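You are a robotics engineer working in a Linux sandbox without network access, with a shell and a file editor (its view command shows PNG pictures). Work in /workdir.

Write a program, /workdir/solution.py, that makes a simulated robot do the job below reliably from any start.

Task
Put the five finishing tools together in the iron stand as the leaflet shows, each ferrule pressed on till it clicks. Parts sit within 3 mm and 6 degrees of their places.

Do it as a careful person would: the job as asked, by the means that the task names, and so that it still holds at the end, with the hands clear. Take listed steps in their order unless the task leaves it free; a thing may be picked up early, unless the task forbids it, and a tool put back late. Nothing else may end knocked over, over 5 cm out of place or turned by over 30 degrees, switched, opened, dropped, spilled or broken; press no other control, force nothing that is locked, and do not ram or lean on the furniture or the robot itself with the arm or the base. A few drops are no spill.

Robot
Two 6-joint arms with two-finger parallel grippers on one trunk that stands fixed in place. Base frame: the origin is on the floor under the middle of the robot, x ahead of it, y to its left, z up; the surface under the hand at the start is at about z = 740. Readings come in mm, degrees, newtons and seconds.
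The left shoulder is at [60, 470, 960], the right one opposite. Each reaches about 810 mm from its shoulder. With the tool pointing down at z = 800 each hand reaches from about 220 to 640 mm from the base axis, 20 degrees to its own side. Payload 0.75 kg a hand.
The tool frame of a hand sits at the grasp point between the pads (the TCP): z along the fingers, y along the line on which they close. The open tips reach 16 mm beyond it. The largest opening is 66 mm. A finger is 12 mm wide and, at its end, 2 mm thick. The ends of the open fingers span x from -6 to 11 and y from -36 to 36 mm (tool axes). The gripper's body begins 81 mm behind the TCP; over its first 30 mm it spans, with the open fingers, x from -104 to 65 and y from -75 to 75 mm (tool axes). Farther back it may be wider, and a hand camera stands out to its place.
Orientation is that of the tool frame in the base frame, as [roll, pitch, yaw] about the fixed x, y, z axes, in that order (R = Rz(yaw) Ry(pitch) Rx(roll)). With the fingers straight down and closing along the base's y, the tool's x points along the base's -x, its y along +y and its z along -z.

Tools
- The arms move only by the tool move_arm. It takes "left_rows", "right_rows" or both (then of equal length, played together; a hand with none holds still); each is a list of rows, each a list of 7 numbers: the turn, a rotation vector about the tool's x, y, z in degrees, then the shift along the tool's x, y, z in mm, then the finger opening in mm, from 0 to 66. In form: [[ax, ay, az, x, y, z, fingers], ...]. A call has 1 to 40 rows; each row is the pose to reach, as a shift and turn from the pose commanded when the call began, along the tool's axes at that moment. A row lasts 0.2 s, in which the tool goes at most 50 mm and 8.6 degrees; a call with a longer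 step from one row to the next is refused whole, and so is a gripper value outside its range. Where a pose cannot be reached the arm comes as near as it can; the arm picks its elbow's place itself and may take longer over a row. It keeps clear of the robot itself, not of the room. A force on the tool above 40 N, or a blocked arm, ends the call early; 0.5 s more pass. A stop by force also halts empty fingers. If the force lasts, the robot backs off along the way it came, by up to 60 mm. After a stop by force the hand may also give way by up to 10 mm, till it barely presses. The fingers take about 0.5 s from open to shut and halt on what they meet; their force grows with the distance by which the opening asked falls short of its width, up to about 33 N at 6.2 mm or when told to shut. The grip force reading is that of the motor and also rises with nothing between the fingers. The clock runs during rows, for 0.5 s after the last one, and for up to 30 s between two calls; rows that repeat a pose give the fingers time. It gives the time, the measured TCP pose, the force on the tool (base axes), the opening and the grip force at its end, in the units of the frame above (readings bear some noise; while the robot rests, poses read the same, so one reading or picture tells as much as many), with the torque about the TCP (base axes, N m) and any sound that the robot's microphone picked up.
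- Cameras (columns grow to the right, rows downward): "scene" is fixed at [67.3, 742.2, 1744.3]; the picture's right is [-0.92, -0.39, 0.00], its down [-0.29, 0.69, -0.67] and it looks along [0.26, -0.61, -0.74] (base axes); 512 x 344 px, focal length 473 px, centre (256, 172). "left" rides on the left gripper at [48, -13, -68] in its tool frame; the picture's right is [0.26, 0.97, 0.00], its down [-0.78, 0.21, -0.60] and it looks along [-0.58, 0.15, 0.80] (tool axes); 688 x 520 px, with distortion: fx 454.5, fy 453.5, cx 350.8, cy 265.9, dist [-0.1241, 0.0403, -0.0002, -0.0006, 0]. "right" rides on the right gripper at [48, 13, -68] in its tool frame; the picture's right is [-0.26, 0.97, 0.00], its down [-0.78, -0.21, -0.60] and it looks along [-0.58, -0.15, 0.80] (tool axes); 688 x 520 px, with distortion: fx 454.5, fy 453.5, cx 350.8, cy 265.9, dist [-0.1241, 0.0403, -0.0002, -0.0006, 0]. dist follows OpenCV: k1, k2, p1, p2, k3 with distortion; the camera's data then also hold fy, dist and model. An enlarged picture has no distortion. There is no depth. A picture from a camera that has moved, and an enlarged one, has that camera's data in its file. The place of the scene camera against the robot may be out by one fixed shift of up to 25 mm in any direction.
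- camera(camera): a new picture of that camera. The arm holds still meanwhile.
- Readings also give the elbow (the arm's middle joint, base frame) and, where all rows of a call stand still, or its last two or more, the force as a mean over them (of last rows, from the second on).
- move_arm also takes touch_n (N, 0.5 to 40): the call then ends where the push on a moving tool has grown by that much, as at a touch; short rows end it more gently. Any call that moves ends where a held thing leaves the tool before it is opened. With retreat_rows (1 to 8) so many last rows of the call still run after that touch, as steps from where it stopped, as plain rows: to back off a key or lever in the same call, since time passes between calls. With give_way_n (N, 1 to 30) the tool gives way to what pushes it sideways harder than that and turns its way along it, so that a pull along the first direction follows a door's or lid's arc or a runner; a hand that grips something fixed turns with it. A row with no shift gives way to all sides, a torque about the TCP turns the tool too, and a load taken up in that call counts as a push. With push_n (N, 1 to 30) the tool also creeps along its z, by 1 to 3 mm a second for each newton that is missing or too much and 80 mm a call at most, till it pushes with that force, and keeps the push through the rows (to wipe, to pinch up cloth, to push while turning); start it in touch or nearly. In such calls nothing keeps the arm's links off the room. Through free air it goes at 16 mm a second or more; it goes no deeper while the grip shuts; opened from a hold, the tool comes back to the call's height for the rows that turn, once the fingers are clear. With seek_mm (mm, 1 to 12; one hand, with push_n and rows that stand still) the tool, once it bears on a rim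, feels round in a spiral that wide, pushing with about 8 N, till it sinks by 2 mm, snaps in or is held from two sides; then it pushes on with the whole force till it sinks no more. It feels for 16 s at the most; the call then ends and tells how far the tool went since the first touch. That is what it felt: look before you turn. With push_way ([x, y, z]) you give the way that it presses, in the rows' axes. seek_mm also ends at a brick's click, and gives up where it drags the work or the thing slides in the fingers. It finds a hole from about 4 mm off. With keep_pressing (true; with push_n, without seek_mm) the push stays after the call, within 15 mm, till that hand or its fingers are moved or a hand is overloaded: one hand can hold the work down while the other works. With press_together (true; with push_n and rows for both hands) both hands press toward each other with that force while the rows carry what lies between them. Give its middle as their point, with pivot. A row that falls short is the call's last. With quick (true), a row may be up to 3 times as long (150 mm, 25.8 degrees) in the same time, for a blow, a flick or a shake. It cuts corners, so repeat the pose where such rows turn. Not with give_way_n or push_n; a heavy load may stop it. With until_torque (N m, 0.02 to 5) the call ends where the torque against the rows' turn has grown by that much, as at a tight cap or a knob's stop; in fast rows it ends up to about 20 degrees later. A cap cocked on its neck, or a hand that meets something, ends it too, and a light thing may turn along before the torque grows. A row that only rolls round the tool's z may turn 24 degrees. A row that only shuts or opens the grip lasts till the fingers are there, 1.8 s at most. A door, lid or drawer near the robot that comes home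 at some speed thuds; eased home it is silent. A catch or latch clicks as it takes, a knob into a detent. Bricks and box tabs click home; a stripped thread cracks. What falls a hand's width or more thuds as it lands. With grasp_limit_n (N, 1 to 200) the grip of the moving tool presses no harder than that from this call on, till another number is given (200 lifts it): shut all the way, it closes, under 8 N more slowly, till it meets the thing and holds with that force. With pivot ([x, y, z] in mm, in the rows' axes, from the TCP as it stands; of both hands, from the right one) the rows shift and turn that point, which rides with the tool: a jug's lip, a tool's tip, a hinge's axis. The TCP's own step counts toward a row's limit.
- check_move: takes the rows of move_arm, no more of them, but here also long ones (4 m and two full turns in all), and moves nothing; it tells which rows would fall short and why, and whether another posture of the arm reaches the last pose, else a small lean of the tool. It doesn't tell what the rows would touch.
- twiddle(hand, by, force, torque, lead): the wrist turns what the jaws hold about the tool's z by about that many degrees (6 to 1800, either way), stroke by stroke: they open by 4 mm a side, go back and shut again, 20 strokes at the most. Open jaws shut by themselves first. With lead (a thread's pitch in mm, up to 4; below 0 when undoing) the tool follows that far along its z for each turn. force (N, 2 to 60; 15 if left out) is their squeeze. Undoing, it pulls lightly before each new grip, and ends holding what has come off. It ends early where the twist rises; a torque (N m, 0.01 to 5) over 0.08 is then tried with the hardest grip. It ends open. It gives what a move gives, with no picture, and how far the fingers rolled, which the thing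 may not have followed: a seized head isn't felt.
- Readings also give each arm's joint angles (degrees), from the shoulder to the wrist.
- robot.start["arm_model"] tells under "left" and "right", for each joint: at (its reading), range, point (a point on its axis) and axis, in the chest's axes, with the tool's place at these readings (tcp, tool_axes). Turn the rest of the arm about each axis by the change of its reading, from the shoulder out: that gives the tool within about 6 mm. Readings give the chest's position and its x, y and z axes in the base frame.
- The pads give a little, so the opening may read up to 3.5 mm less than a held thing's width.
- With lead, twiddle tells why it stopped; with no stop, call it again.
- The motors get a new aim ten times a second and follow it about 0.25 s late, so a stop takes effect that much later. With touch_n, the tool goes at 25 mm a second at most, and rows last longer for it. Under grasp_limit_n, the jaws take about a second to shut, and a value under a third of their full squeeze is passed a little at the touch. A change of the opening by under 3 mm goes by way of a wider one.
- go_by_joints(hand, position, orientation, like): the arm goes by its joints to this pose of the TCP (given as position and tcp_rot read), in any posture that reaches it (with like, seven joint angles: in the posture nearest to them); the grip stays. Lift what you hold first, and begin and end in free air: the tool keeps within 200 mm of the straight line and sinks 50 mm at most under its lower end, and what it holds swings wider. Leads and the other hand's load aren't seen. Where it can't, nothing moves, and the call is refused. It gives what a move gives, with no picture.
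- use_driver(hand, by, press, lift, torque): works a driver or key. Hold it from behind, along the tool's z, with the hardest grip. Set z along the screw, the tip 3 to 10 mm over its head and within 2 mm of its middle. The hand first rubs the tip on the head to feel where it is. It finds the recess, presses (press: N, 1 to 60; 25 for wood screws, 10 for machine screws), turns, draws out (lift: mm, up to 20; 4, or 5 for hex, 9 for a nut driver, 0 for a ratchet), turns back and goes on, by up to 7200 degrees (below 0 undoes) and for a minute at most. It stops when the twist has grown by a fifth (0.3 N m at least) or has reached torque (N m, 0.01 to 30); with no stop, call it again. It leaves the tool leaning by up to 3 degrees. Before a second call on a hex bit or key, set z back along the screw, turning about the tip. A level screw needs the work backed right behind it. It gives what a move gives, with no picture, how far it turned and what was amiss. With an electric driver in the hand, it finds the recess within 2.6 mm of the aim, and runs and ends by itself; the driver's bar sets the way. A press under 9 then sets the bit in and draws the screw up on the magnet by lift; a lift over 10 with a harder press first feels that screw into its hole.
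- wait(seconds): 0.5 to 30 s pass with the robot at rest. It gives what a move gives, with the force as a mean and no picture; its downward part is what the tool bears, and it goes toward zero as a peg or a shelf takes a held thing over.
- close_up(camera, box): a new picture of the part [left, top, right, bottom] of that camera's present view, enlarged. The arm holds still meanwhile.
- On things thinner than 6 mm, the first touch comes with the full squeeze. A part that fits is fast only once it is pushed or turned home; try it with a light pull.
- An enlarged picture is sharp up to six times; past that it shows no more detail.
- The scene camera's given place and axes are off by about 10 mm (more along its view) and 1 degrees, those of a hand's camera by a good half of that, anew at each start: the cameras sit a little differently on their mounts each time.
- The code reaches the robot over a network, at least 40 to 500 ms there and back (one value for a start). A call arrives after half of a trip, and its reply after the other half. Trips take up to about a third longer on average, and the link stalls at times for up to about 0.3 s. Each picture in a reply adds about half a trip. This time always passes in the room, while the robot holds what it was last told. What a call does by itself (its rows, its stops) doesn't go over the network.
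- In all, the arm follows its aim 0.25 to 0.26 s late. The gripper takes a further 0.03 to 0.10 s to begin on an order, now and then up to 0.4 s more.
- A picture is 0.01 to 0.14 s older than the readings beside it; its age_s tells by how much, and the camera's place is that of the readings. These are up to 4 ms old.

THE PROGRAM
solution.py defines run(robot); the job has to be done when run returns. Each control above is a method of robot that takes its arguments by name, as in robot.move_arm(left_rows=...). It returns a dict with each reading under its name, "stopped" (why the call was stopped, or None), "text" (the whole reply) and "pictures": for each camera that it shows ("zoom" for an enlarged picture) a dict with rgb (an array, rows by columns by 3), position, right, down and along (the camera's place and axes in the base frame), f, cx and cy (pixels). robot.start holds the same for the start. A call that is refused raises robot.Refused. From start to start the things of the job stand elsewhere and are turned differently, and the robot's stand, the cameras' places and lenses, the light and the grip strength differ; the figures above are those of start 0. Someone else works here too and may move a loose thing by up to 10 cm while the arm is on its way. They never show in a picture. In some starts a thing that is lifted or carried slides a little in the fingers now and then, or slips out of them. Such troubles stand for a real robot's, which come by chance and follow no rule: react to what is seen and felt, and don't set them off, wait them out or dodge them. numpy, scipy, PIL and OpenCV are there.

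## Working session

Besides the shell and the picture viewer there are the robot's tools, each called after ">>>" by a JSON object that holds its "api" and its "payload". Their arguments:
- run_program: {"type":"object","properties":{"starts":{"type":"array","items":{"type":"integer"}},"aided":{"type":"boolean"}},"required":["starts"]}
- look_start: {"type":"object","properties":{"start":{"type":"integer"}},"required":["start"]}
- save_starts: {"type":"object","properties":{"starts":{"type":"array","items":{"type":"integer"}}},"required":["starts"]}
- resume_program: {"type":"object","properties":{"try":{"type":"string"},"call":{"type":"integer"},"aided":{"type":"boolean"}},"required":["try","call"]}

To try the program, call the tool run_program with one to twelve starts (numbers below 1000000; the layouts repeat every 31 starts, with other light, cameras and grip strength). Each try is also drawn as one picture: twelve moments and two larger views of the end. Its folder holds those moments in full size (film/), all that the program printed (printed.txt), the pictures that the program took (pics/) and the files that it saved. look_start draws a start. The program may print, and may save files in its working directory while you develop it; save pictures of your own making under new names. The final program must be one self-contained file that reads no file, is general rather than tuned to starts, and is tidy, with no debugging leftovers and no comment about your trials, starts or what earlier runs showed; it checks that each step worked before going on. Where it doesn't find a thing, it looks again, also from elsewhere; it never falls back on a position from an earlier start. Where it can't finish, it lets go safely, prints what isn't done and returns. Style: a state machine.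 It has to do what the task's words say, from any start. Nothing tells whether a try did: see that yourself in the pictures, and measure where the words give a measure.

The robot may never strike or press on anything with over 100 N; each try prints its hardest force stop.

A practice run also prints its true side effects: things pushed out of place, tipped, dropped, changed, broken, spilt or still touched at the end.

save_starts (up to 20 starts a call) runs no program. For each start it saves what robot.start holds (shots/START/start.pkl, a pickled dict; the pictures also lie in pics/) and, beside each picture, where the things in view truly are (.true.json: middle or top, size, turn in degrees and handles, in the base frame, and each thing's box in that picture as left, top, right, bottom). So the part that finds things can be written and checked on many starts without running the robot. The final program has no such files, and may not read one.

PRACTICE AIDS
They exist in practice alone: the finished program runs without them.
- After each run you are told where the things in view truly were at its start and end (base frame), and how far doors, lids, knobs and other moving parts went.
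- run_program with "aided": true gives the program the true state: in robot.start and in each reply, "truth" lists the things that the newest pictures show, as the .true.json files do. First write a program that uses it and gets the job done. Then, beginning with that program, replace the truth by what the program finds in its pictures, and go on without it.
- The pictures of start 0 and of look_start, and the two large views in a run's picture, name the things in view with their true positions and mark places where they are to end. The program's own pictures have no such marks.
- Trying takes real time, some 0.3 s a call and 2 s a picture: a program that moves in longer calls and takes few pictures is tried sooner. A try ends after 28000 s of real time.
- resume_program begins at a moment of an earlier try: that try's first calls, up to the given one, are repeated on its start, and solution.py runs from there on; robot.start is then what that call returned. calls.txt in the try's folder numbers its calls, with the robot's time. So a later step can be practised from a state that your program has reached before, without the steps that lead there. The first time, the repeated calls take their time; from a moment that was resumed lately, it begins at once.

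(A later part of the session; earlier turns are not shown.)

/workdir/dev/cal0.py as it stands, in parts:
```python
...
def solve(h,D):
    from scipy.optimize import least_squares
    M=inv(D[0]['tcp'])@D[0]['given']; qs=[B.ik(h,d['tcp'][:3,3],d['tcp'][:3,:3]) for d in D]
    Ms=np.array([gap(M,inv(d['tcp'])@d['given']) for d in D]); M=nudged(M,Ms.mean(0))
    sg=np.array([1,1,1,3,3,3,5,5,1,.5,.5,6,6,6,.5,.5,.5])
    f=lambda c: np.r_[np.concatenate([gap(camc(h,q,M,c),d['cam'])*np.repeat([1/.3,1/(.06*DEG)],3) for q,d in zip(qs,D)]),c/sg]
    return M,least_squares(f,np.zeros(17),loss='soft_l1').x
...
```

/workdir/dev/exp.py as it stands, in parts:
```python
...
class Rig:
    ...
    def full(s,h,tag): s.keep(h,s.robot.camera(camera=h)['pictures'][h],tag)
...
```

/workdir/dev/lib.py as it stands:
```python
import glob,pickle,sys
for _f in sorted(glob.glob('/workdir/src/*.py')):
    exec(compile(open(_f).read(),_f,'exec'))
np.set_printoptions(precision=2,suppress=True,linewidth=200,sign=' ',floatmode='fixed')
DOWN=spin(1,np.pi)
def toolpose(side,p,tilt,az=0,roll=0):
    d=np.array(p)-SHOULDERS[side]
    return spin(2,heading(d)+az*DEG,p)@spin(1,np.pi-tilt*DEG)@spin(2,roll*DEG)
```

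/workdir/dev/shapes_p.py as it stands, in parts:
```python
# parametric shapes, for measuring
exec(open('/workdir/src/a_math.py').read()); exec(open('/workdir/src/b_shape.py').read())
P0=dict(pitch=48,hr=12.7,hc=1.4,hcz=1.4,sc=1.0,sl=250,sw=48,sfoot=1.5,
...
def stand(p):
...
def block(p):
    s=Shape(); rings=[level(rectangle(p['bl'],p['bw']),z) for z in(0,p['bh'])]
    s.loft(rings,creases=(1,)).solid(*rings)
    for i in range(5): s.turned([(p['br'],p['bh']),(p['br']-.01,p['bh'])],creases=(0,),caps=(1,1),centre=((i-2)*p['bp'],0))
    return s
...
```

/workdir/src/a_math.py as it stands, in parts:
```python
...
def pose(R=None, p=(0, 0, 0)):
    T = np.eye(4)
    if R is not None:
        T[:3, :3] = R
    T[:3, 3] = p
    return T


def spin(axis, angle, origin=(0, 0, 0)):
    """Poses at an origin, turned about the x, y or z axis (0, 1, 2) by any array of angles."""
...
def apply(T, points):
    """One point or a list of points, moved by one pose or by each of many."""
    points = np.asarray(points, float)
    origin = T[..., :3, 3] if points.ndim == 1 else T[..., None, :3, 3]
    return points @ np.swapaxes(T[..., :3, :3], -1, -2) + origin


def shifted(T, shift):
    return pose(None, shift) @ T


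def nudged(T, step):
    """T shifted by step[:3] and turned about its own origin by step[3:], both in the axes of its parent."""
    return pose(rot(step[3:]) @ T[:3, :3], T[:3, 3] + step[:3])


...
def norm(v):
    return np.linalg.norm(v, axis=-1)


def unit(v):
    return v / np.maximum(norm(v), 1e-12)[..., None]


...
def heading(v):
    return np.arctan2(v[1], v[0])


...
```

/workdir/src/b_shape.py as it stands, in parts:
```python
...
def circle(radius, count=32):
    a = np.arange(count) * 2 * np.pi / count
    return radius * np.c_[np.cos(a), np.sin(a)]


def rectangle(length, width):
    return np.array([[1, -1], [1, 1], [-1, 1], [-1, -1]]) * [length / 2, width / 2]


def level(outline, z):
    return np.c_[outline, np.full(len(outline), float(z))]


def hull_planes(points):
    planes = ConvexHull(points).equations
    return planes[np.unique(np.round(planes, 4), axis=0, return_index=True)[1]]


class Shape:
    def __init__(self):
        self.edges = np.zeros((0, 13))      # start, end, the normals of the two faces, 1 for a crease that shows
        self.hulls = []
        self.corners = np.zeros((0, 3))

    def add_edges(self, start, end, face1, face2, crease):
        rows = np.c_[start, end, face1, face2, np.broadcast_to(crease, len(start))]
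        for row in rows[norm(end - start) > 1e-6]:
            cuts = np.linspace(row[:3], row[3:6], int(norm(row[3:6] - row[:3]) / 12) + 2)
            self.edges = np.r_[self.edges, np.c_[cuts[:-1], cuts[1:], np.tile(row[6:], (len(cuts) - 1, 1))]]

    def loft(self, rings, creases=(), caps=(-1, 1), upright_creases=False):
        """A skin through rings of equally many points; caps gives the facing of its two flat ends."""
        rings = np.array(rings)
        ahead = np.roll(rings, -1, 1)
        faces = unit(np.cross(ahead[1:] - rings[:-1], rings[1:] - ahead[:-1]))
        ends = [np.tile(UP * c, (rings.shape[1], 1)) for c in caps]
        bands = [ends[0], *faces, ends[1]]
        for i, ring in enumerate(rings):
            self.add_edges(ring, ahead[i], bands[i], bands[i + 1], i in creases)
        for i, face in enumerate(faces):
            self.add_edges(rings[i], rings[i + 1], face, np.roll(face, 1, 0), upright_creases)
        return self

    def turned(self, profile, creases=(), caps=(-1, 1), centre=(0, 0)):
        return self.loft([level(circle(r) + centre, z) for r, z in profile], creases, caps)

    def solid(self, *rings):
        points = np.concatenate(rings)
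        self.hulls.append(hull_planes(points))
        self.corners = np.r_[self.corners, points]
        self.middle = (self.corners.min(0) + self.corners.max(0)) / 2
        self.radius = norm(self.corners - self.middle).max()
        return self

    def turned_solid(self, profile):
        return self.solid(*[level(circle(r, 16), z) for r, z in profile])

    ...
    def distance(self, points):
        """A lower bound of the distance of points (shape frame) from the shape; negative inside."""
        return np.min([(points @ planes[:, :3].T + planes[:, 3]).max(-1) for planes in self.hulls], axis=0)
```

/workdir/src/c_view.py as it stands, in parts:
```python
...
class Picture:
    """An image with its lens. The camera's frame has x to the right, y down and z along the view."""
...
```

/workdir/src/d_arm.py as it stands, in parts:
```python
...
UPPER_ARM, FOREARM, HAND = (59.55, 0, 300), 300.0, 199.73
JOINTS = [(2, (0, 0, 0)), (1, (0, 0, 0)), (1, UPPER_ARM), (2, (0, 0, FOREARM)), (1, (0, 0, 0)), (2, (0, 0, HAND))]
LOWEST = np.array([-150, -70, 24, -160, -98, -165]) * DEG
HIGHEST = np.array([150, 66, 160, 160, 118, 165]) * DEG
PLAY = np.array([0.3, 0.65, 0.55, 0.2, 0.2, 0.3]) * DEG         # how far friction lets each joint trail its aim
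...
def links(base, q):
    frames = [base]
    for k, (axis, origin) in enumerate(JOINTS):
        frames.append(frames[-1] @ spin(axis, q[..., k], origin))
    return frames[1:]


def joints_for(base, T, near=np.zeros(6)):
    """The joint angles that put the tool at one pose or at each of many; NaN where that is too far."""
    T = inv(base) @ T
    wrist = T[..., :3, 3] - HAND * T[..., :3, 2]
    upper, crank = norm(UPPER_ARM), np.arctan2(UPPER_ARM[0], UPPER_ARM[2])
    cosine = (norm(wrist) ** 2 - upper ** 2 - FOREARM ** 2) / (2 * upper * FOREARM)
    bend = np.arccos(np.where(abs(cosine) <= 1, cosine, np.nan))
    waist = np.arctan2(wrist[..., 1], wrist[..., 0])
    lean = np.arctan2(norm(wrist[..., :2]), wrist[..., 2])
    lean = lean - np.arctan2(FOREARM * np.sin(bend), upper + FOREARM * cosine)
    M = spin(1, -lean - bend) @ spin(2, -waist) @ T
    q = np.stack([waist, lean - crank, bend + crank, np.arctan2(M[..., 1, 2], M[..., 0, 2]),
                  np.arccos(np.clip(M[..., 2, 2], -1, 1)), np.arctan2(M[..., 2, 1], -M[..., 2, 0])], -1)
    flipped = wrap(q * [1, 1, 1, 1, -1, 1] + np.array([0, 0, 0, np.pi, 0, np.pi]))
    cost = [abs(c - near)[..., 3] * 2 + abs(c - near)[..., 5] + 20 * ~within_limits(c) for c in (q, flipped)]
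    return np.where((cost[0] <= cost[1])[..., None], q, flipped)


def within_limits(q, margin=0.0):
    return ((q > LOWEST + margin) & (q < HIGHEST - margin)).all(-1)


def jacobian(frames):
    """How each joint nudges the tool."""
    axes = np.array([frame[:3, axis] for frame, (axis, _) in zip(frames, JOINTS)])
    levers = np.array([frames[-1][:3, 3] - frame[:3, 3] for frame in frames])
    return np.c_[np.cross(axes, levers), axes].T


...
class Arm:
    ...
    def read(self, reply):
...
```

```bash
cd /workdir; cat > src/e_models.py <<'E'
# ---------------------------------------------------------------------------------------------------------------------
# The things. A part's frame has z along its axis, from its lower end as it sits in the stand.
# ---------------------------------------------------------------------------------------------------------------------

TOOLS = [("red", "star"), ("yellow", "ring"), ("green", "bar"), ("blue", "cross"), ("white", "triangle")]
SOCKETS = [-100.0, -50.0, 0.0, 50.0, 100.0]     # along the stand's x, from the label, which is on its -y side
STAND_HEIGHT, SOCKET_DEPTH = 34.0, 24.0
HANDLE_LENGTH, TENON_LENGTH, TANG_LENGTH = 90.0, 13.4, 20.0
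PINCH = np.array([3.8, 0.0, 12.5])              # where the finger tips bear on a part (tool frame)
HEADINGS = np.arange(60) * 6 * DEG


def polygon(radius, count, first=90):
    return circle(radius, count) @ rz(first * DEG)[:2, :2].T


def stand_shape():
    rings = [level(rectangle(250, 48), 2.8), level(rectangle(250, 48), 33.2), level(rectangle(248.4, 46.4), 34)]
    shape = Shape().loft(rings, creases=(1,))
    for x in SOCKETS:
        shape.rim(12.4, 32.8, centre=(x, 0))
    return shape.solid(rings[0], level(rectangle(250, 48), 32.5))


def block_shape():
    rings = [level(rectangle(174, 44), z) for z in (0, 27)]
    shape = Shape().loft(rings, creases=(1,))
    for k in range(-2, 3):
        shape.rim(3.4, 27, centre=(35.5 * k, 0))
    return shape.solid(*rings)


def handle_shape():
    shoulder = HANDLE_LENGTH - TENON_LENGTH
    body = [(10.9, 0), (11.8, 0.8), (11.8, 52), (11.3, 60), (10.25, 67), (9.9, 71), (9.9, shoulder)]
    tenon = [(7.5, shoulder), (7.5, HANDLE_LENGTH)]
    shape = Shape().turned(body + tenon, creases=(7,)).rim(3.37, HANDLE_LENGTH)
    return shape.turned_solid(body).turned_solid(tenon)


def ferrule_shape():
    wall = [(9.84, 0), (9.84, 13.5)]
    return Shape().turned(wall, creases=(0, 1)).rim(7.73, 13.5).rim(7.73, 0, facing=-1).turned_solid(wall)


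def head_shape(motif, plate, root, bore=None):
    tang = [(1.1, 0.25), (2.1, 0.85), (2.7, 1.8), (2.95, 2.95), (2.95, TANG_LENGTH)]
    shank = [(6.5, TANG_LENGTH), (6.5, 38)]
    flare = [level(root, 38), level(plate, 45), level(plate, 48)]
    face = [level(motif, 48), level(motif, 51)]
    shape = Shape().turned(tang + shank, creases=(4, 5, 6)).loft(flare, creases=(2,)).loft(face, creases=(0, 1))
    if bore:
        shape.rim(bore, 51)
    shape.turned_solid(tang).turned_solid(shank).solid(*flare)
    for ends in zip(motif, np.roll(motif, 1, 0)) if len(motif) in (10, 12) else [motif]:
        shape.solid(*[level(np.r_[ends, [[0, 0]]], z) for z in (48, 51)])
    return shape


def cross_outline(length, width):
    arm = np.array([[length, -width], [length, width], [width, width]])
    return np.concatenate([arm @ rz(k * np.pi / 2)[:2, :2].T for k in range(4)])


def finger_rings(side):
    sections = [(-19.4, 18.76, 5.0, 24.5, -35), (-1.08, 8.77, -0.11, 1.74, 15.82)]
    return [level(np.array([[x1, y0], [x1, y1], [x0, y1], [x0, y0]])[::side] * [1, side], z)
            for x0, x1, y0, y1, z in sections]


def finger_shape(opening):
    """Both fingers, as far as the hand's camera sees them."""
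    shape = Shape()
    for side in (1, -1):
        rings = [ring + [0, side * opening / 2, 0] for ring in finger_rings(side)]
        shape.loft(rings).solid(*rings)
    shape.edges = shape.edges[shape.edges[:, [2, 5]].min(1) > -22]
    return shape


def finger_points():
    """Points on the +y finger of the shut gripper, each with the room that it needs."""
    base, tip = finger_rings(1)
    points = []
    for z in (15.8, 12, 8, 3, -3, -10, -18, -26, -35, -46, -60):
        a, b, c, d = tip + (base - tip) * (15.82 - max(z, -46)) / 50.82
        ring = np.r_[[a, d], np.linspace(b, c, 3 + int((16 - z) / 24))]
        points.append(np.c_[ring[:, :2], np.full(len(ring), z), np.full(len(ring), 0.06 * (16 - z))])
    return np.concatenate(points)


FINGER = finger_points()
GRIPPER = np.array([(0, y, -87, 21) for y in range(-66, 67, 22)] + [
    (28, 0, -92, 20), (54, 14, -82, 21), (54, -14, -82, 21), (-12, 0, -116, 37), (-48, 0, -115, 27),
    (-75, 12, -116, 29), (-75, -12, -116, 29), (-98, 12, -116, 29), (-98, -12, -116, 29), (0, 0, -152, 46),
    (0, 0, -200, 48)], float)


def gripper_balls(opening):
    finger = FINGER + [0, opening / 2, 0, 0]
    return np.r_[finger, finger * [1, -1, 1, 1], GRIPPER]


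def resting(shape, R):
    """The pose of a shape that is turned by R and rests on the table, with its middle over the origin."""
    middle = R @ shape.middle
    return pose(R, [-middle[0], -middle[1], TABLE - (shape.corners @ R[2]).min()])


def lying(shape, roll, balance):
    """How a shape comes to rest on its side, given the height of its centre of mass."""
    options = [resting(shape, ry(tilt * DEG) @ rz(roll * DEG)) for tilt in range(70, 91)]
    return min(options, key=lambda T: apply(T, [0, 0, balance])[2])


class Kind:
    """A kind of part: its shape, how it rests on the table, how it is gripped and how it fits onto its bearer."""

    def __init__(self, name, shape, rests, fold=0, grip=0.0, width=0.0, leans=(), seat=0.0, depth=0.0):
        self.name, self.shape, self.rests = name, shape, rests
        self.fold = fold            # how many turns about its axis look alike; 0 for a round part
        self.grip, self.width = grip, width
        self.leans = np.array(leans) * DEG
        self.seat, self.depth = seat, depth     # the height of its place on its bearer; how deep the two engage
        self.grasps = self.grasp(*np.meshgrid(self.leans, [0, np.pi], HEADINGS, indexing="ij"))

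    def grasp(self, lean, flip, around):
        """Tool poses in the part's frame: leaning from its axis, camera below (0) or above (pi), from any side."""
        return spin(2, around, (0, 0, self.grip)) @ spin(1, np.pi - lean) @ spin(2, flip) @ pose(None, -PINCH)


def head_kind(name, fold, rolls, *outlines):
    shape = head_shape(*outlines)
    rests = [lying(shape, roll, 34) for roll in rolls] + [resting(shape, ry(np.pi))]
    return Kind(name, shape, rests, fold, 29, 13, (60, 68, 76, 84, 96, 108, 120, 132),
                HANDLE_LENGTH - TANG_LENGTH, TANG_LENGTH)


def round_kind(name, shape, *details):
    return Kind(name, shape, [resting(shape, np.eye(3)), resting(shape, ry(np.pi / 2))], 0, *details)


STAND = Kind("stand", stand_shape(), [pose(None, (0, 0, TABLE))], 1)
BLOCK = Kind("block", block_shape(), [pose(None, (0, 0, TABLE))], 2)
HANDLE = round_kind("handle", handle_shape(), 56, 23.5, range(0, 81, 8), STAND_HEIGHT - SOCKET_DEPTH, SOCKET_DEPTH)
FERRULE = round_kind("ferrule", ferrule_shape(), 8.5, 19.7, range(0, 71, 7), HANDLE_LENGTH - TENON_LENGTH, TENON_LENGTH)
HEADS = {kind.name: kind for kind in (
    head_kind("star", 5, [90], np.stack([polygon(13, 5), polygon(5.55, 5, 126)], 1).reshape(-1, 2), polygon(14, 5),
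              polygon(6.6, 5)),
    head_kind("ring", 0, [0], circle(11.5), circle(12.5), circle(6.5), 7.0),
    head_kind("bar", 2, [90], rectangle(30, 6.2), rectangle(32, 6.6), rectangle(11.6, 7)),
    head_kind("cross", 4, [0, 45], cross_outline(12, 3), np.delete(cross_outline(13, 3.3), [2, 5, 8, 11], 0),
              np.delete(cross_outline(6.4, 1.6), [2, 5, 8, 11], 0)),
    head_kind("triangle", 3, [90], polygon(14.2, 3), polygon(15, 3), polygon(7.8, 3)))}
E
python3 - <<'E'
import re
p='/workdir/src/b_shape.py'; s=open(p).read()
s=s.replace('''        self.hulls = []
''','''        self.hulls = []                     # each as its planes
        self.pieces = []                    # the same hulls, as their corners
''')
s=s.replace('''    def loft(self, rings, creases=(), caps=(-1, 1), upright_creases=False):
        """A skin through rings of equally many points; caps gives the facing of its two flat ends."""''','''    def loft(self, rings, creases=()):
        """A skin through level rings of equally many points, with two flat ends."""''')
s=s.replace("for c in caps]","for c in (-1, 1)]").replace("np.roll(face, 1, 0), upright_creases)","np.roll(face, 1, 0), False)")
s=s.replace('''    def turned(self, profile, creases=(), caps=(-1, 1), centre=(0, 0)):
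        return self.loft([level(circle(r) + centre, z) for r, z in profile], creases, caps)
''','''    def turned(self, profile, creases=()):
        return self.loft([level(circle(r), z) for r, z in profile], creases)

    def rim(self, radius, z, centre=(0, 0), facing=1):
        """The rim of a hole in a level face."""
        ring = level(circle(radius) + centre, z)
        face = np.tile(UP * facing, (len(ring), 1))
        self.add_edges(ring, np.roll(ring, -1, 0), face, face - level(circle(1e-3), 0), True)
        return self
''')
s=s.replace('''        self.hulls.append(hull_planes(points))
''','''        self.hulls.append(hull_planes(points))
        self.pieces.append(points)
''')
open(p,'w').write(s)
p='/workdir/src/d_arm.py'; s=open(p).read()
a=s.index("def joints_for"); b=s.index("def within_limits")
s=s[:a]+'''def joints_for(base, T):
    """The joint angles that put the tool at one pose or at each of many; NaN where that is too far."""
    T = inv(base) @ T
    wrist = T[..., :3, 3] - HAND * T[..., :3, 2]
    upper, crank = norm(UPPER_ARM), np.arctan2(UPPER_ARM[0], UPPER_ARM[2])
    cosine = (norm(wrist) ** 2 - upper ** 2 - FOREARM ** 2) / (2 * upper * FOREARM)
    bend = np.arccos(np.where(abs(cosine) <= 1, cosine, np.nan))
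    waist = np.arctan2(wrist[..., 1], wrist[..., 0])
    lean = np.arctan2(norm(wrist[..., :2]), wrist[..., 2])
    lean = lean - np.arctan2(FOREARM * np.sin(bend), upper + FOREARM * cosine)
    M = spin(1, -lean - bend) @ spin(2, -waist) @ T
    return np.stack([waist, lean - crank, bend + crank, np.arctan2(M[..., 1, 2], M[..., 0, 2]),
                     np.arccos(np.clip(M[..., 2, 2], -1, 1)), np.arctan2(M[..., 2, 1], -M[..., 2, 0])], -1)


'''+s[b:]
s=s.replace("LOWEST = np.array([-150, -70, 24, -160, -98, -165]) * DEG","LOWEST = np.array([-130, -70, 20, -172, 9, -172]) * DEG")
s=s.replace("HIGHEST = np.array([150, 66, 160, 160, 118, 165]) * DEG","HIGHEST = np.array([130, 68, 160, 172, 123, 172]) * DEG")
open(p,'w').write(s)
E
cd dev; OMP_NUM_THREADS=1 python3 -c "
import time;t=time.time()
from lib import *
print(time.time()-t)
for k in HEADS.values(): print(k.name,[(round(np.arccos(T[2,2])/DEG),T[2,3].round(1)) for T in k.rests],len(k.shape.edges),k.grasps.shape)
print(len(FINGER))
for k in [HANDLE,FERRULE,*HEADS.values()]:
    B=gripper_balls(k.width+1)
    d=k.shape.distance(apply(k.grasps,B[:,:3])).min(-1)
    print(k.name,d.min(-1).T,d.max(-1).T)
"
```

```text
0.4610269069671631
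star [(79, np.float64(742.6)), (180, np.float64(791.0))] 545 (8, 2, 60, 4, 4)
ring [(77, np.float64(742.2)), (180, np.float64(791.0))] 768 (8, 2, 60, 4, 4)
bar [(90, np.float64(746.5)), (180, np.float64(791.0))] 532 (8, 2, 60, 4, 4)
cross [(77, np.float64(742.5)), (79, np.float64(742.7)), (180, np.float64(791.0))] 564 (8, 2, 60, 4, 4)
triangle [(88, np.float64(745.9)), (180, np.float64(791.0))] 531 (8, 2, 60, 4, 4)
65
handle [[ 1.33  1.15  0.94  0.75  0.60  0.47  0.38  0.34  0.39  0.44  0.59]
 [ 1.33  1.10  0.93  0.75  0.59  0.45  0.39  0.34  0.39  0.45  0.59]] [[ 1.55  1.35  1.11  0.96  0.82  0.66  0.56  0.57  0.56  0.65  0.80]
 [ 1.55  1.31  1.08  0.94  0.80  0.65  0.56  0.57  0.56  0.65  0.80]]
ferrule [[ 1.48  1.34  1.16  0.98  0.79  0.62  0.52  0.43  0.40  0.44  0.50]
 [ 1.48  1.32  1.12  0.94  0.76  0.62  0.51  0.44  0.39  0.44  0.51]] [[ 1.67  1.54  1.35  1.13  0.95  0.82  0.68  0.58  0.59  0.58  0.67]
 [ 1.67  1.51  1.32  1.09  0.93  0.81  0.67  0.58  0.59  0.58  0.67]]
star [[-1.15 -0.46  0.67  0.77  0.78  0.58  0.41  0.45]
 [-0.16  0.50  0.67  0.78  0.77  0.57  0.40  0.44]] [[-0.63  0.62  0.77  0.88  0.88  0.70  0.51  0.54]
 [ 0.51  0.62  0.78  0.88  0.88  0.70  0.51  0.56]]
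ring [[-0.88  0.25  0.67  0.77  0.78  0.58  0.41  0.45]
 [ 0.41  0.50  0.67  0.78  0.77  0.57  0.40  0.44]] [[-0.84  0.28  0.77  0.88  0.88  0.70  0.51  0.54]
 [ 0.51  0.62  0.78  0.88  0.88  0.70  0.51  0.56]]
bar [[-1.63 -2.07  0.03  0.77  0.78  0.58  0.41  0.45]
 [-1.36  0.49  0.67  0.78  0.77  0.57  0.40  0.44]] [[ 0.51  0.62  0.77  0.88  0.88  0.70  0.51  0.54]
 [ 0.51  0.62  0.78  0.88  0.88  0.70  0.51  0.56]]
cross [[-1.15 -0.07  0.67  0.77  0.78  0.58  0.41  0.45]
 [-0.03  0.50  0.67  0.78  0.77  0.57  0.40  0.44]] [[-0.58  0.62  0.77  0.88  0.88  0.70  0.51  0.54]
 [ 0.51  0.62  0.78  0.88  0.88  0.70  0.51  0.56]]
triangle [[-1.22 -0.70  0.40  0.77  0.78  0.58  0.41  0.45]
 [-0.37  0.39  0.67  0.78  0.77  0.57  0.40  0.44]] [[ 0.51  0.62  0.77  0.88  0.88  0.70  0.51  0.54]
 [ 0.51  0.62  0.78  0.88  0.88  0.70  0.51  0.56]]
```

```bash
cd /workdir; python3 - <<'E'
p='/workdir/src/e_models.py'; s=open(p).read()
s=s.replace("(60, 68, 76, 84, 96, 108, 120, 132)","(62, 69, 76, 83, 95, 107, 119, 131)")
s=s.replace('''        self.grasps = self.grasp(*np.meshgrid(self.leans, [0, np.pi], HEADINGS, indexing="ij"))
''','''        leans, flips, around = np.meshgrid(self.leans, [0, np.pi], HEADINGS, indexing="ij")
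        self.grasps = self.grasp(leans, flips, around).reshape(-1, len(HEADINGS), 4, 4)
        self.fouled = (shape.distance(apply(self.grasps, gripper_balls(width + 1)[:, :3])) < 0).any(-1)
''')
open(p,'w').write(s)
E
cat > src/f_belief.py <<'E'
# ---------------------------------------------------------------------------------------------------------------------
# The belief: where hands, cameras and things truly are, kept in one Kalman filter
# ---------------------------------------------------------------------------------------------------------------------

def spread(shift, turn):
    """The covariance of a nudge, from its standard deviations in mm and in degrees."""
    return np.diag(np.r_[np.broadcast_to(shift, 3), np.broadcast_to(turn, 3) * DEG] ** 2)


def transport(lever):
    """Turns a nudge about one point into the same nudge about the point that lies so far off."""
    A = np.eye(6)
    A[:3, 3:] = np.cross(lever, np.eye(3))
    return A


def in_axes(R):
    return np.kron(np.eye(2), R)


class Belief:
    def __init__(self):
        self.P = np.zeros((0, 0))
        self.members = []

    def add(self, member, covariance):
        member.block = slice(len(self.P), len(self.P) + len(covariance))
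        self.P = np.pad(self.P, (0, len(covariance)))
        self.P[member.block, member.block] = covariance
        self.members.append(member)

    def loosen(self, member, covariance):
        self.P[member.block, member.block] += covariance

    def reset(self, member, covariance):
        self.P[member.block] = self.P[:, member.block] = 0
        self.loosen(member, covariance)

    def rows(self, member, J):
        H = np.zeros((len(J), len(self.P)))
        H[:, member.block] = J
        return H

    def update(self, observe, information):
        """An iterated Kalman step. observe() gives what is still unexplained, and its Jacobian."""
        done = np.zeros(len(self.P))
        for _ in range(3):
            rest, H = observe()
            gain = self.P @ H.T @ np.linalg.solve(information @ H @ self.P @ H.T + np.eye(len(H)), information)
            step = gain @ (rest + H @ done) - done
            done += step
            for member in self.members:
                member.correct(step[member.block])
        self.P -= gain @ H @ self.P
        self.P = (self.P + self.P.T) / 2


class Hand(Arm):
    """An arm with the errors of its readings: joint offsets, local drift, flex, its base and its camera's mount."""

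    DRIFT = np.array([0.03, 0.04, 0.05, 0.08, 0.08, 0.08]) * DEG
    DOUBT = np.r_[np.array([1, 1, 1, 3, 3, 3.5]) * DEG, DRIFT, [0.25] * 6, 5, 5, 1.5, 0.6 * DEG, 0.6 * DEG, 0,
                  [6] * 3, [0.6 * DEG] * 3]

    def __init__(self, robot, side, belief):
        super().__init__(robot, side)
        self.belief = belief
        self.offsets, self.drift, self.flex = np.zeros((3, 6))
        self.origin = self.base
        self.given_mount = inv(links(self.base, self.q)[-1]) @ Picture(robot.start["pictures"][side]).given
        self.mount = self.given_mount
        self.seen_at = self.q
        self.load = None
        belief.add(self, np.diag(self.DOUBT ** 2))

    def correct(self, step):
        self.offsets, self.drift = self.offsets + step[:6], self.drift + step[6:12]
        self.flex = self.flex + step[12:18]
        self.origin, self.mount = nudged(self.origin, step[18:24]), nudged(self.mount, step[24:])

    def frames(self, q):
        return links(self.origin, q + self.offsets + self.drift + self.flex * sag(q))

    def tool(self, q=None):
        return self.frames(self.q if q is None else q)[-1]

    def joints(self, T):
        """The readings at which the tool truly has a pose."""
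        q = joints_for(self.origin, T) - self.offsets - self.drift
        return q - self.flex * sag(q)

    def tool_rows(self, point):
        """How the errors nudge the tool about a point."""
        frames = self.frames(self.q)
        J = transport(point - frames[-1][:3, 3]) @ jacobian(frames)
        return self.belief.rows(self, np.c_[J, J, J * sag(self.q), transport(point - self.origin[:3, 3]), J * 0])

    def camera(self):
        return self.tool() @ self.mount

    def camera_rows(self, point):
        J = transport(point - self.camera()[:3, 3]) @ in_axes(self.tool()[:3, :3])
        return self.tool_rows(point) + self.belief.rows(self, np.c_[np.zeros((6, 24)), J])

    def note_view(self, q):
        """The drift holds only near the posture in which it was seen."""
        self.q = q
        keep = 0.98 * np.exp(-norm(q - self.seen_at) / (25 * DEG))
        self.seen_at, self.drift = q, self.drift * keep
        rows = slice(self.block.start + 6, self.block.start + 12)
        self.belief.P[rows] *= keep
        self.belief.P[:, rows] *= keep
        fresh = self.DOUBT ** 2 * 0.006 ** 2 * (1 - keep)
        fresh[6:12] = self.DRIFT ** 2 * (1 - keep ** 2)
        self.belief.loosen(self, np.diag(fresh))


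class Thing:
    """Something on the table, in the stand or, with a holder, in a hand. Its pose is then in the tool's frame."""

    def __init__(self, kind, T, colour=None):
        self.kind, self.local, self.colour = kind, T, colour
        self.holder = None
        self.bearer = None          # what it has been fitted onto

    @property
    def name(self):
        return f"{self.colour or ''} {self.kind.name}".strip()

    @property
    def pose(self):
        return self.holder.tool() @ self.local if self.holder else self.local

    @property
    def middle(self):
        return apply(self.pose, self.kind.shape.middle)

    def correct(self, step):
        self.local = nudged(self.local, step)

    def rows(self, belief):
        """How the errors nudge it."""
        if not self.holder:
            return belief.rows(self, np.eye(6))
        return self.holder.tool_rows(self.pose[:3, 3]) + belief.rows(self, in_axes(self.holder.tool()[:3, :3]))
E
cat > src/i_plan.py <<'E'
# ---------------------------------------------------------------------------------------------------------------------
# Planning: free room, postures, grasps and paths
# ---------------------------------------------------------------------------------------------------------------------

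MAP_CORNER, MAP_SIZE = np.array([60.0, -480.0]), (780, 1100)      # 1 mm cells, rows along x
LEVELS = np.array([9, 14, 19, 24, 29, 35, 55, 77, 87, 91, 101, 119, 132, 200])
PARKED = np.array([0, -15, 105, 0, 90, 0]) * DEG
BACK_OFF = 55.0


class Obstacles:
    """The table, the leaning leaflets behind it and everything on it, as upright prisms."""

    def __init__(self, things, clutter, wall):
        self.wall = wall
        heights = clutter.copy()
        pieces = [apply(thing.pose, piece) for thing in things for piece in thing.kind.shape.pieces]
        for piece in sorted(pieces, key=lambda piece: piece[:, 2].max()):
            outline = cv2.convexHull(np.round((piece[:, :2] - MAP_CORNER)[:, ::-1] * 8).astype(np.int32))
            top = LEVELS[np.searchsorted(LEVELS[:-1], piece[:, 2].max() - TABLE - 0.7)]
            cv2.fillConvexPoly(heights, outline, int(top), cv2.LINE_8, 3)
        self.levels = np.intersect1d(LEVELS, np.flatnonzero(np.bincount(heights.ravel()))).astype(np.float32)
        self.gaps = np.zeros((heights.size, len(self.levels)), np.uint8)
        for k, top in enumerate(self.levels):
            distance = cv2.distanceTransform((heights < top).view(np.uint8), cv2.DIST_L2, 5)
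            self.gaps[:, k] = np.minimum(distance * 3, 255).ravel()

    def distance(self, points):
        height = points[..., 2] - TABLE
        result = np.minimum(height, 0.97 * (self.wall - points[..., 0]) + 0.24 * height)
        low = height < self.levels.max(initial=-100) + 80
        if low.any():
            cells = np.clip(np.round(points[low][:, :2] - MAP_CORNER).astype(int), 0, np.array(MAP_SIZE) - 1)
            aside = self.gaps[cells[:, 0] * MAP_SIZE[1] + cells[:, 1]] / np.float32(3)
            above = height[low][:, None].astype(np.float32) - self.levels
            outside = np.sqrt((aside ** 2 + np.maximum(above, 0) ** 2).min(1))
            inside = np.where(aside == 0, above, 0).min(1)
            result[low] = np.minimum(result[low], np.where(inside < 0, inside, outside))
        return result

    def room(self, tools, balls):
        """How much room is left round balls (x, y, z, radius) that ride with the tool, at each tool pose."""
        return (self.distance(apply(tools, balls[:, :3])) - balls[:, 3]).min(-1)


def load_balls(kind, local):
    """Balls that enclose a part held at a pose in the tool's frame."""
    corners = kind.shape.corners
    points = corners[np.unique(np.round(corners / 4), axis=0, return_index=True)[1]]
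    middle = np.linspace(corners[:, 2].min(), corners[:, 2].max(), 9)[1:-1]
    radius = kind.width / 2
    return np.r_[np.c_[apply(local, points), np.zeros(len(points))],
                 np.c_[apply(local, middle[:, None] * UP), np.full(len(middle), radius)]]


def strain(q):
    """The cost of postures near a joint's limit, near full stretch or near a straight wrist."""
    inside = np.minimum(q - LOWEST, HIGHEST - q) / DEG
    cost = (np.maximum(0, 1 - inside / [15, 8, 30, 25, 25, 15]) ** 2).sum(-1) * 3 + 0.15 * abs(q[..., 3])
    return np.where((inside > 2).all(-1), cost, np.inf)


def backed(tools, distance):
    return tools @ pose(None, (0, 0, -distance))


def reach_cost(hand, obstacles, tools, opening, least):
    """The cost of working at each tool pose: posture and room, there and on the way in."""
    cost = strain(hand.joints(tools))
    able = np.isfinite(cost)
    others = [strain(hand.joints(T)) for T in (backed(tools[able], BACK_OFF), shifted(tools[able], 35 * UP))]
    cost[able] += 0.2 * sum(others)
    room = np.full(cost.shape, np.inf)
    balls = gripper_balls(opening)
    for distance in (0, 10, 22, 37, BACK_OFF):
        able = np.isfinite(cost) & (room > least)
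        room[able] = np.minimum(room[able], obstacles.room(backed(tools[able], distance), balls) + 0.01 * distance)
    return np.where(room > least, cost + 6 * np.exp(-np.maximum(room, least) / 1.5), np.inf)


def picking_cost(hand, obstacles, kind, T, least, chosen=True):
    """The cost of each grasp of a part at a pose."""
    tools = T @ kind.grasps
    able = (tools[..., 2, 2] < -0.05) & (abs(tools[..., 2, 1]) < 0.7) & ~kind.fouled & chosen
    cost = np.full(able.shape, np.inf)
    cost[able] = reach_cost(hand, obstacles, tools[able], kind.width + 6, least) + 4 * tools[able][:, 2, 1] ** 2
    return cost


def fitting_cost(hand, obstacles, kind, goal, least):
    """The cost of fitting a part with each grasp, at the best of the turns about its axis that look alike."""
    cost = picking_cost(hand, obstacles, kind, goal, least)
    if kind is not HANDLE:
        sight = unit(apply(kind.grasps, PINCH) - apply(kind.grasps, hand.mount[:3, 3]))
        cost += 2.5 * (1 - sight[..., 2] ** 2)
    step = len(HEADINGS) // kind.fold if kind.fold else 1
    return np.min([np.roll(cost, k, 1) for k in range(0, len(HEADINGS), step)], axis=0)
E
cat > dev/feas.py <<'E'
from lib import *
import time
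class FakeRobot:
    def __init__(s,k): s.start=pickle.load(open(f'/workdir/shots/{k}/start.pkl','rb'))
L=pickle.load(open('/workdir/dev/layouts.pkl','rb'))
def truth_things(objs):
    out=[]
    for o in objs:
        n=o['name']; c=np.array(o['centre']); y=o['yaw']*DEG
        if 'stand' in n: out.append(Thing(STAND,pose(rz(y),[*c[:2],TABLE])))
        elif 'handle' in n: out.append(Thing(HANDLE,pose(None,[*c[:2],TABLE]),n.split()[0]))
        elif n=='ferrule': out.append(Thing(FERRULE,pose(None,[*c[:2],TABLE])))
        elif 'head' in n:
            k=HEADS[n.split()[0]]
            R=rz(y+(0 if k.name in('cross','ring') else -np.pi/2))@ry(o['tilt']*DEG)@rz(0 if k.name in('cross','ring') else np.pi/2)
            if k.name=='ring': R=rz(y-np.pi/2)@ry(o['tilt']*DEG)
            T=resting(k.shape,R); T[:2,3]+=c[:2]; out.append(Thing(k,T))
    return out
if __name__=='__main__':
    for T in pickle.load(open('/workdir/tmp/heads0.pkl','rb'))[1]: print(T[:3,3],heading(T[:3,2])/DEG,np.arccos(T[2,2])/DEG,T[2,:2])
    for t in truth_things(L[0]):
        if t.kind.name in HEADS: T=t.pose; print(t.name,T[:3,3],heading(T[:3,2])/DEG,np.arccos(T[2,2])/DEG,T[2,:2])
    for i in range(31): print(i,[(o['name'][:3],int(o['yaw']),o['tilt'],o['foot_top_z'][1]) for o in L[i] if 'head' in o['name']])
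E
cd dev; OMP_NUM_THREADS=1 python3 feas.py | head -16
```

```text
[ 394.83  190.80  742.96] 14.332468972681182 78.03526991330922 [-0.98  0.01]
[ 399.62  121.50  743.79] 156.79325451892095 76.95796855939135 [-0.97 -0.00]
[340.83 -32.36 743.99] -125.32385038595437 78.64223374464926 [-0.01  0.98]
[ 267.22 -121.79  746.18] -38.55135203637252 89.57648737627707 [ 0.01  1.00]
[ 336.75 -239.81  745.43] 78.53583066250508 87.2103897630749 [ 0.01  1.00]
star [341.28 -31.60 742.56] -125.00000000000001 79.0 [-0.00  0.98]
ring [ 395.03  189.67  742.87] 16.999999999999996 78.0 [-0.98  0.00]
bar [ 266.81 -122.22  746.50] -37.99999999999999 90.0 [-0.00  1.00]
cross [ 386.76  153.98  742.54] -113.0 77.0 [-0.97  0.00]
triangle [ 337.15 -239.93  745.44] 79.0 87.0 [-0.00  1.00]
0 [('sta', -35, 79, 767.0), ('rin', 107, 78, 768.0), ('bar', 52, 90, 753.0), ('cro', -113, 77, 767.0), ('tri', 169, 87, 763.0)]
1 [('sta', -110, 79, 767.0), ('rin', 138, 78, 768.0), ('bar', 45, 36, 792.0), ('cro', 30, 77, 767.0), ('tri', 93, 87, 763.0)]
2 [('sta', -5, 79, 767.0), ('rin', 12, 78, 768.0), ('bar', -97, 90, 755.0), ('cro', 176, 77, 767.0), ('tri', 61, 87, 763.0)]
3 [('sta', -5, 79, 767.0), ('rin', 25, 78, 768.0), ('bar', 127, 90, 753.0), ('cro', 12, 77, 767.0), ('tri', 125, 87, 763.0)]
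4 [('sta', 75, 79, 767.0), ('rin', 12, 78, 768.0), ('bar', -178, 90, 753.0), ('cro', 85, 77, 767.0), ('tri', 162, 87, 763.0)]
5 [('sta', 152, 79, 767.0), ('rin', 85, 78, 768.0), ('bar', -41, 90, 753.0), ('cro', -17, 77, 767.0), ('tri', -164, 87, 763.0)]
```

```bash
cd /workdir; cat >> src/i_plan.py <<'E'


class Route:
    """A hand and a grasp that take a part to its place, or to a spot on the table from where it can get there."""

    def __init__(self, cost, hand, grasp, relay=None):
        self.cost, self.hand, self.grasp, self.relay = cost, hand, grasp, relay


def cheapest(cost, count):
    """A mask of the few lowest finite costs."""
    return np.isfinite(cost) & (cost <= np.partition(cost.ravel(), count - 1)[count - 1])


def relay_poses(obstacles, kind):
    """Free spots on the table, with the part resting in several ways."""
    spots = np.array([(x, y, TABLE + 45) for x in range(250, 520, 20) for y in range(-260, 320, 20)], float)
    low = obstacles.gaps[(spots[:, :2] - MAP_CORNER).astype(int) @ [MAP_SIZE[1], 1], 0] / 3
    score = np.minimum(np.minimum(low, 65), obstacles.wall - spots[:, 0] - 40) - 0.03 * abs(spots[:, 1])
    rests = kind.rests[:-1] if kind.name in HEADS else kind.rests[:1]
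    turns = HEADINGS[::4] if kind.name in HEADS else [0]
    for _ in range(8):
        if score.max() > 28:
            spot = spots[score.argmax()]
            yield from (spin(2, turn, (*spot[:2], 0)) @ rest for rest in rests for turn in turns)
            score[norm(spots - spot) < 70] = 0


def alike(kind, T):
    """The poses that look like T, turned about the part's axis."""
    return T @ spin(2, np.arange(0, len(HEADINGS), len(HEADINGS) // kind.fold if kind.fold else 1) * HEADINGS[1])


def resting_cost(hand, obstacles, kind, rests, grasps, least):
    """The cost of each grasp at each of several poses on the table, at the best of the turns that look alike."""
    turns = alike(kind, np.eye(4))
    tools = rests[:, None, None] @ turns[:, None] @ grasps
    able = (tools[..., 2, 2] < -0.3) & (abs(tools[..., 2, 1]) < 0.3)
    cost = np.full(able.shape, np.inf)
    cost[able] = reach_cost(hand, obstacles, tools[able], kind.width + 8, least) + 20 * tools[able][:, 2, 1] ** 2
    return cost.min(1)


def plan_route(hands, obstacles, kind, T, goal, least):
    picks = [picking_cost(hand, obstacles, kind, T, least) for hand in hands]
    fits = [fitting_cost(hand, obstacles, kind, goal, 0.5) for hand in hands]
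    routes = [Route((pick + fit).min(), hand, kind.grasps.reshape(-1, 4, 4)[(pick + fit).argmin()])
              for hand, pick, fit in zip(hands, picks, fits)]
    best = min(routes, key=lambda route: route.cost)
    rests = np.array(list(relay_poses(obstacles, kind)))
    if best.cost < RELAY_COST + 2 or not len(rests):
        return best
    onward = np.full(len(rests), np.inf)
    for hand, fit in zip(hands, fits):
        fit = np.where(np.arange(len(HEADINGS)) < len(HEADINGS) // (kind.fold or len(HEADINGS)), fit, np.inf)
        fit[abs(kind.rests[0] @ alike(kind, np.eye(4))[:, None, None] @ kind.grasps)[..., 2, 1].min(0) > 0.15] = np.inf
        chosen = cheapest(fit, 8)
        cost = resting_cost(hand, obstacles, kind, rests, kind.grasps[chosen], 1.5) + fit[chosen]
        onward = np.minimum(onward, cost.min(1, initial=np.inf))
    rests, onward = rests[np.isfinite(onward)], onward[np.isfinite(onward)]
    for hand, pick in zip(hands, picks):
        chosen = cheapest(pick, 60) & (pick == pick.min(1, keepdims=True))
        if chosen.any() and len(rests):
            cost = resting_cost(hand, obstacles, kind, rests, kind.grasps[chosen], 1.0) + pick[chosen] + onward[:, None]
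            rest, grasp = np.unravel_index(cost.argmin(), cost.shape)
            routes.append(Route(cost.min() + RELAY_COST, hand, kind.grasps[chosen][grasp], rests[rest]))
    return min(routes, key=lambda route: route.cost)
E
sed -i 's/^BACK_OFF = 55.0/BACK_OFF = 55.0\nRELAY_COST = 5.0/' src/i_plan.py
python3 - <<'E'
p='/workdir/dev/feas.py'; s=open(p).read()
a=s.index("            R=rz(y+"); b=s.index("            T=resting")
s=s[:a]+"            R=rz(y-np.pi/2)@ry(o['tilt']*DEG)@rz(np.pi/2)\n"+s[b:]
s=s[:s.index("if __name__")]+'''
def describe(r,T,goal,kind):
    g=r.grasp; lean=np.arccos(-g[2,2])/DEG; flip=g[2,0]>0 if lean>1 else 0
    q=r.hand.joints(T@g)/DEG
    return f"{r.hand.side[0]}{lean:.0f}{'f' if flip else ''}:{r.cost:.1f}"+('R' if r.relay is not None else '')
if __name__=='__main__':
    B=Belief(); R=FakeRobot(0); hands=[Hand(R,s,B) for s in SHOULDERS]
    for i in map(int,sys.argv[1:]) if sys.argv[1:] else range(31):
        things=truth_things(L[i]); st=things[0]; t0=time.time(); out=[]
        wall=max(max(t.middle[0] for t in things)+25,620)
        fer=[t for t in things if t.kind is FERRULE]
        jobs=[(next(t for t in things if t.colour==c),k,10) for k,(c,h) in enumerate(TOOLS)]+[(t,k,86.6) for k,t in enumerate(sorted(fer,key=lambda t:(inv(st.pose)@t.pose)[0,3]))]+[(next(t for t in things if t.kind.name==h),k,80) for k,(c,h) in enumerate(TOOLS)]
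        for t,k,z in jobs:
            goal=st.pose@pose(None,[SOCKETS[k],0,z])
            O=Obstacles([u for u in things if u is not t],np.zeros(MAP_SIZE,np.uint8),wall)
            r=plan_route(hands,O,t.kind,t.pose,goal,.5)
            out.append(describe(r,t.pose,goal,t.kind) if np.isfinite(r.cost) else f'**{t.name}@{t.middle[:2].round()} pick {min(picking_cost(h,O,t.kind,t.pose,.5).min() for h in hands):.1f} fit {min(fitting_cost(h,O,t.kind,goal,.5).min() for h in hands):.1f}**')
            t.local=goal
        print(i,' '.join(out),f'{time.time()-t0:.0f}s',flush=True)
'''
open(p,'w').write(s)
E
cd dev; OMP_NUM_THREADS=1 python3 feas.py
```

```text
0 l24:0.0 l8:0.0 l24f:0.1 l24:2.3 r16:0.0 l7f:1.0 l14f:1.0 **ferrule@[ 570.00  117.00] pick inf fit 0.7** r21f:1.3 r14f:1.0 l76f:4.1 l62f:2.8 r69f:4.9 l69f:2.9 r69f:4.4 3s
1 r24:0.0 l24:0.0 l16:0.0 l16:0.0 l0:0.0 r14f:1.1 r28f:1.3 l28f:1.4 l7f:1.0 l42f:5.6 r62f:3.2 **ring@[575.00 -49.00] pick inf fit 2.5** r62f:2.9 l76:4.1 r95f:10.8R 4s
2 l0:0.0 l8:0.0 l24f:0.1 l40f:0.3 r24:0.0 l7f:1.0 l7f:1.0 **ferrule@[ 580.00  107.00] pick inf fit 0.7** r21f:1.3 r14f:1.0 **star@[ 606.00 -228.00] pick 2.9 fit 2.5** r62f:2.9 r76:6.8 l62f:2.8 r69f:4.4 3s
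3 l16f:0.0 l8:0.0 l0:0.0 l8f:0.0 l24:0.1 l14f:1.0 l28:3.2 l7f:1.0 l7f:0.9 l7f:1.0 r62f:3.2 r62f:2.9 r95:11.7R l69f:3.5 l69f:4.6 3s
4 l8f:0.0 l0:0.0 l8:0.0 l16f:0.1 l24:0.2 l7f:1.0 l7f:1.0 l7f:1.0 **ferrule@[ 584.00  116.00] pick inf fit 0.6** l21f:1.3 l69f:3.2 r69f:10.9R r95f:11.7R l76f:3.4 r76:5.1 4s
5 l40:0.2 l32:0.1 l16:0.0 l8:0.0 l0:0.0 r7f:1.0 l42f:4.1 l14f:1.1 l14f:1.0 l14f:1.1 r69f:3.9 r62f:2.8 r69f:5.0 r62f:3.2 **triangle@[ 555.00 -111.00] pick 4.0 fit 2.5** 3s
6 l0:0.0 l0:0.0 l8:0.0 l24f:0.2 l24f:0.3 l14f:1.1 l7f:0.9 l14f:1.0 l14f:1.0 r49:6.0 **star@[617.00 -65.00] pick inf fit 2.4** r76:8.1R l69f:4.9 **cross@[ 587.00   26.00] pick inf fit 2.5** l95:12.1R 3s
7 l32:0.1 l8:0.0 l24f:0.1 l40:0.3 l64:0.9 l7f:1.0 l14f:1.0 l42f:2.6 r21f:1.3 r14f:1.0 l76f:5.3 l69f:3.0 r62f:3.3 r62f:2.9 r69f:4.5 3s
8 l8:0.0 l16:0.0 l24:0.2 r8:0.0 r40f:0.3 l7f:0.9 l14f:1.0 l21f:1.1 r28f:1.6 r7f:0.9 r69f:3.7 **ring@[570.00 -19.00] pick inf fit 2.5** r107f:13.3R r62f:2.9 r69f:4.4 4s
9 l8:0.0 l8:0.0 l16:0.1 l40:0.3 r48f:0.8 l7f:1.0 l14f:1.0 **ferrule@[ 578.00   61.00] pick inf fit 0.7** r21f:1.3 r14f:1.0 r76:7.0 r62f:2.9 l83:5.2 **cross@[576.00 -23.00] pick inf fit 2.5** r69f:4.4 4s
10 l8:0.0 l16f:0.1 l24f:0.1 l32f:0.2 r32:0.0 l7f:1.0 l14f:1.0 l21f:1.3 l28f:1.5 r28f:1.5 r83f:9.1R l62f:2.8 **bar@[ 634.00   98.00] pick inf fit 2.5** r76:4.8 r69f:4.6 3s
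11 l16f:0.1 l0:0.0 l0:0.0 l0:0.0 l0:0.0 l21f:1.3 l21f:1.3 l7f:1.0 l7f:1.0 l7f:1.0 r76:8.8R r83f:8.3R r95f:11.6R r76:8.1R r62:15.3R 4s
12 l0:0.0 l8:0.0 l16:0.1 l40f:0.3 l56:0.6 l7f:1.0 l14f:1.0 l14f:1.1 r21f:1.3 r14f:1.0 l69f:3.2 l62f:2.9 r95:11.7R r69f:2.9 r69f:4.4 3s
13 l32:0.2 l16f:0.1 l24:0.1 l40f:2.0 l48f:0.5 l7f:0.9 l14f:1.0 **ferrule@[ 630.00  132.00] pick inf fit 0.7** l28f:1.5 r28f:1.6 l62f:3.1 l69f:7.5 r95f:11.7R l62f:2.9 r69f:4.5 3s
14 l0:0.0 l8f:0.0 l24f:0.1 l40:0.3 r32:0.1 l7f:1.0 l7f:1.0 l21f:1.2 r42f:2.4 r28f:1.7 l69f:3.2 r119f:10.4R r95f:11.7R r76:4.6 r76f:6.4 3s
15 l0:0.0 l16:0.0 l8f:0.0 l16:0.1 r32:0.1 l7f:1.0 l7f:1.0 l7f:5.4 l21f:1.2 r21f:1.2 **star@[ 583.00   48.00] pick inf fit 2.4** r62f:3.2 l76f:5.0 r69f:3.9 **triangle@[ 659.00 -168.00] pick inf fit 2.5** 3s
16 l0:0.0 l8f:0.0 r40:0.2 l48:0.6 r32:0.1 l7f:0.9 l14f:1.0 l21f:1.3 **ferrule@[584.00 -45.00] pick inf fit 0.6** r14f:1.0 l69f:4.1 r62f:2.9 r69f:5.6 r62f:2.8 r69f:4.3 3s
17 l48f:1.8 l40:0.2 l32:0.2 l32:0.1 l24:0.1 r35f:2.0 l42f:2.4 l35f:2.0 l28f:1.5 l21f:1.2 r62f:3.3 r62f:3.0 l69f:5.0 l62f:3.0 l83:8.1 2s
18 l0:0.0 l8:0.0 l24:0.1 l40:0.3 r16:0.0 l7f:1.0 l14f:1.0 l21f:1.3 r21f:1.3 r14f:1.0 r62f:4.2 l62f:2.8 **bar@[ 666.00 -214.00] pick inf fit 2.5** r62f:2.9 **triangle@[561.00 -48.00] pick inf fit 2.5** 3s
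19 l40:0.2 l16f:0.1 l16f:0.0 l24f:0.2 r32:0.1 l7f:1.0 l7f:0.9 l14f:1.1 l28f:1.4 r28f:1.6 l62f:3.3 r62f:3.4 **bar@[ 630.00  143.00] pick inf fit 2.5** r62f:2.8 **triangle@[617.00 -24.00] pick inf fit 2.5** 3s
20 l40:0.2 l32:0.1 l24:0.0 l16:0.0 l16:0.0 r21f:1.2 r35f:1.9 l21f:1.3 l14f:1.1 l7f:1.0 r62f:3.1 r62f:3.1 r95f:11.7R l62f:2.8 **triangle@[ 691.00 -180.00] pick inf fit 2.5** 3s
21 l8:0.0 l16:0.1 r24:0.0 r16:0.0 r16:0.0 l7f:0.9 l14f:1.1 **ferrule@[ 581.00   91.00] pick inf fit 0.7** **ferrule@[ 577.00   45.00] pick inf fit 0.6** r7f:1.0 l76f:5.5 r62f:2.9 r69f:4.8 r62f:2.9 r76f:4.4 4s
22 l0:0.0 l8:0.0 l16:0.1 l40:0.4 r8:0.0 l7f:1.0 l7f:1.0 l21f:1.3 **ferrule@[563.00 -54.00] pick inf fit 0.6** r7f:0.9 r83:4.8 **ring@[ 572.00  110.00] pick inf fit 2.5** r76f:4.8 r95f:8.8R r69f:4.4 5s
23 l32:0.1 r32:0.1 l16f:0.1 l16:0.0 l8:0.0 l35f:2.0 l21f:1.3 l14f:1.1 l14f:1.0 l7f:1.0 l76f:4.6 l107f:9.1R r83:16.9R r62f:2.8 r76:6.2 5s
24 l0:0.0 l8:0.0 l16:0.1 l32f:0.2 r16:0.0 l7f:0.9 l7f:1.0 l14f:1.1 r21f:1.3 r14f:1.0 l62f:3.1 r69f:3.1 r107f:13.3R r69f:3.1 r76f:10.8 3s
25 l24f:0.0 l32f:0.2 l48:0.4 r48:0.4 r32:0.2 l42f:4.8 l28f:1.7 l35f:2.0 r42f:2.4 r35f:1.9 l69f:7.3 r62f:9.0R r62:15.3R r76:4.4 r69f:4.3 3s
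26 l0:0.0 l16:0.1 l8:0.0 l16f:0.0 l40:0.3 l7f:0.9 l7f:1.0 l28f:2.0 **ferrule@[ 581.00    7.00] pick inf fit 0.6** r14f:1.1 r62f:5.1 r76f:6.6 l76f:5.3 r62f:2.8 l107f:12.8R 3s
27 l16:0.0 l8:0.0 l16:0.1 l32:0.2 r24:0.0 l7f:0.9 l7f:1.0 **ferrule@[ 624.00   31.00] pick inf fit 0.6** **ferrule@[592.00 -27.00] pick inf fit 0.7** r76:8.7R l76f:5.2 **bar@[ 643.00 -191.00] pick inf fit 2.5** **cross@[ 630.00  147.00] pick inf fit 2.5** r76f:3.9 4s
28 l0:0.0 l8:0.0 l16:0.1 l32f:0.2 l56f:0.5 l14f:1.0 l14f:1.0 l21f:1.1 l28f:1.6 r14f:1.1 r76:8.7R r62f:3.0 l83:5.2 **cross@[ 595.00   65.00] pick inf fit 2.5** r76f:4.4 3s
29 l16f:0.1 l16:0.1 l24f:0.1 l40f:0.3 l56:0.5 l7f:1.0 l14f:1.0 l21f:1.3 r49:5.4 r35f:2.4 l69f:3.8 r76:8.9R r119f:15.9R r76:6.0 r69f:4.6 3s
30 l16:0.0 l0:0.0 l8:0.0 l16f:0.1 r24:0.0 l7f:0.9 r42f:11.9R l7f:1.0 l14f:1.0 r28f:1.6 r76:8.7R r62f:3.2 l83:6.4 l62f:2.9 r69f:6.2 3s
```

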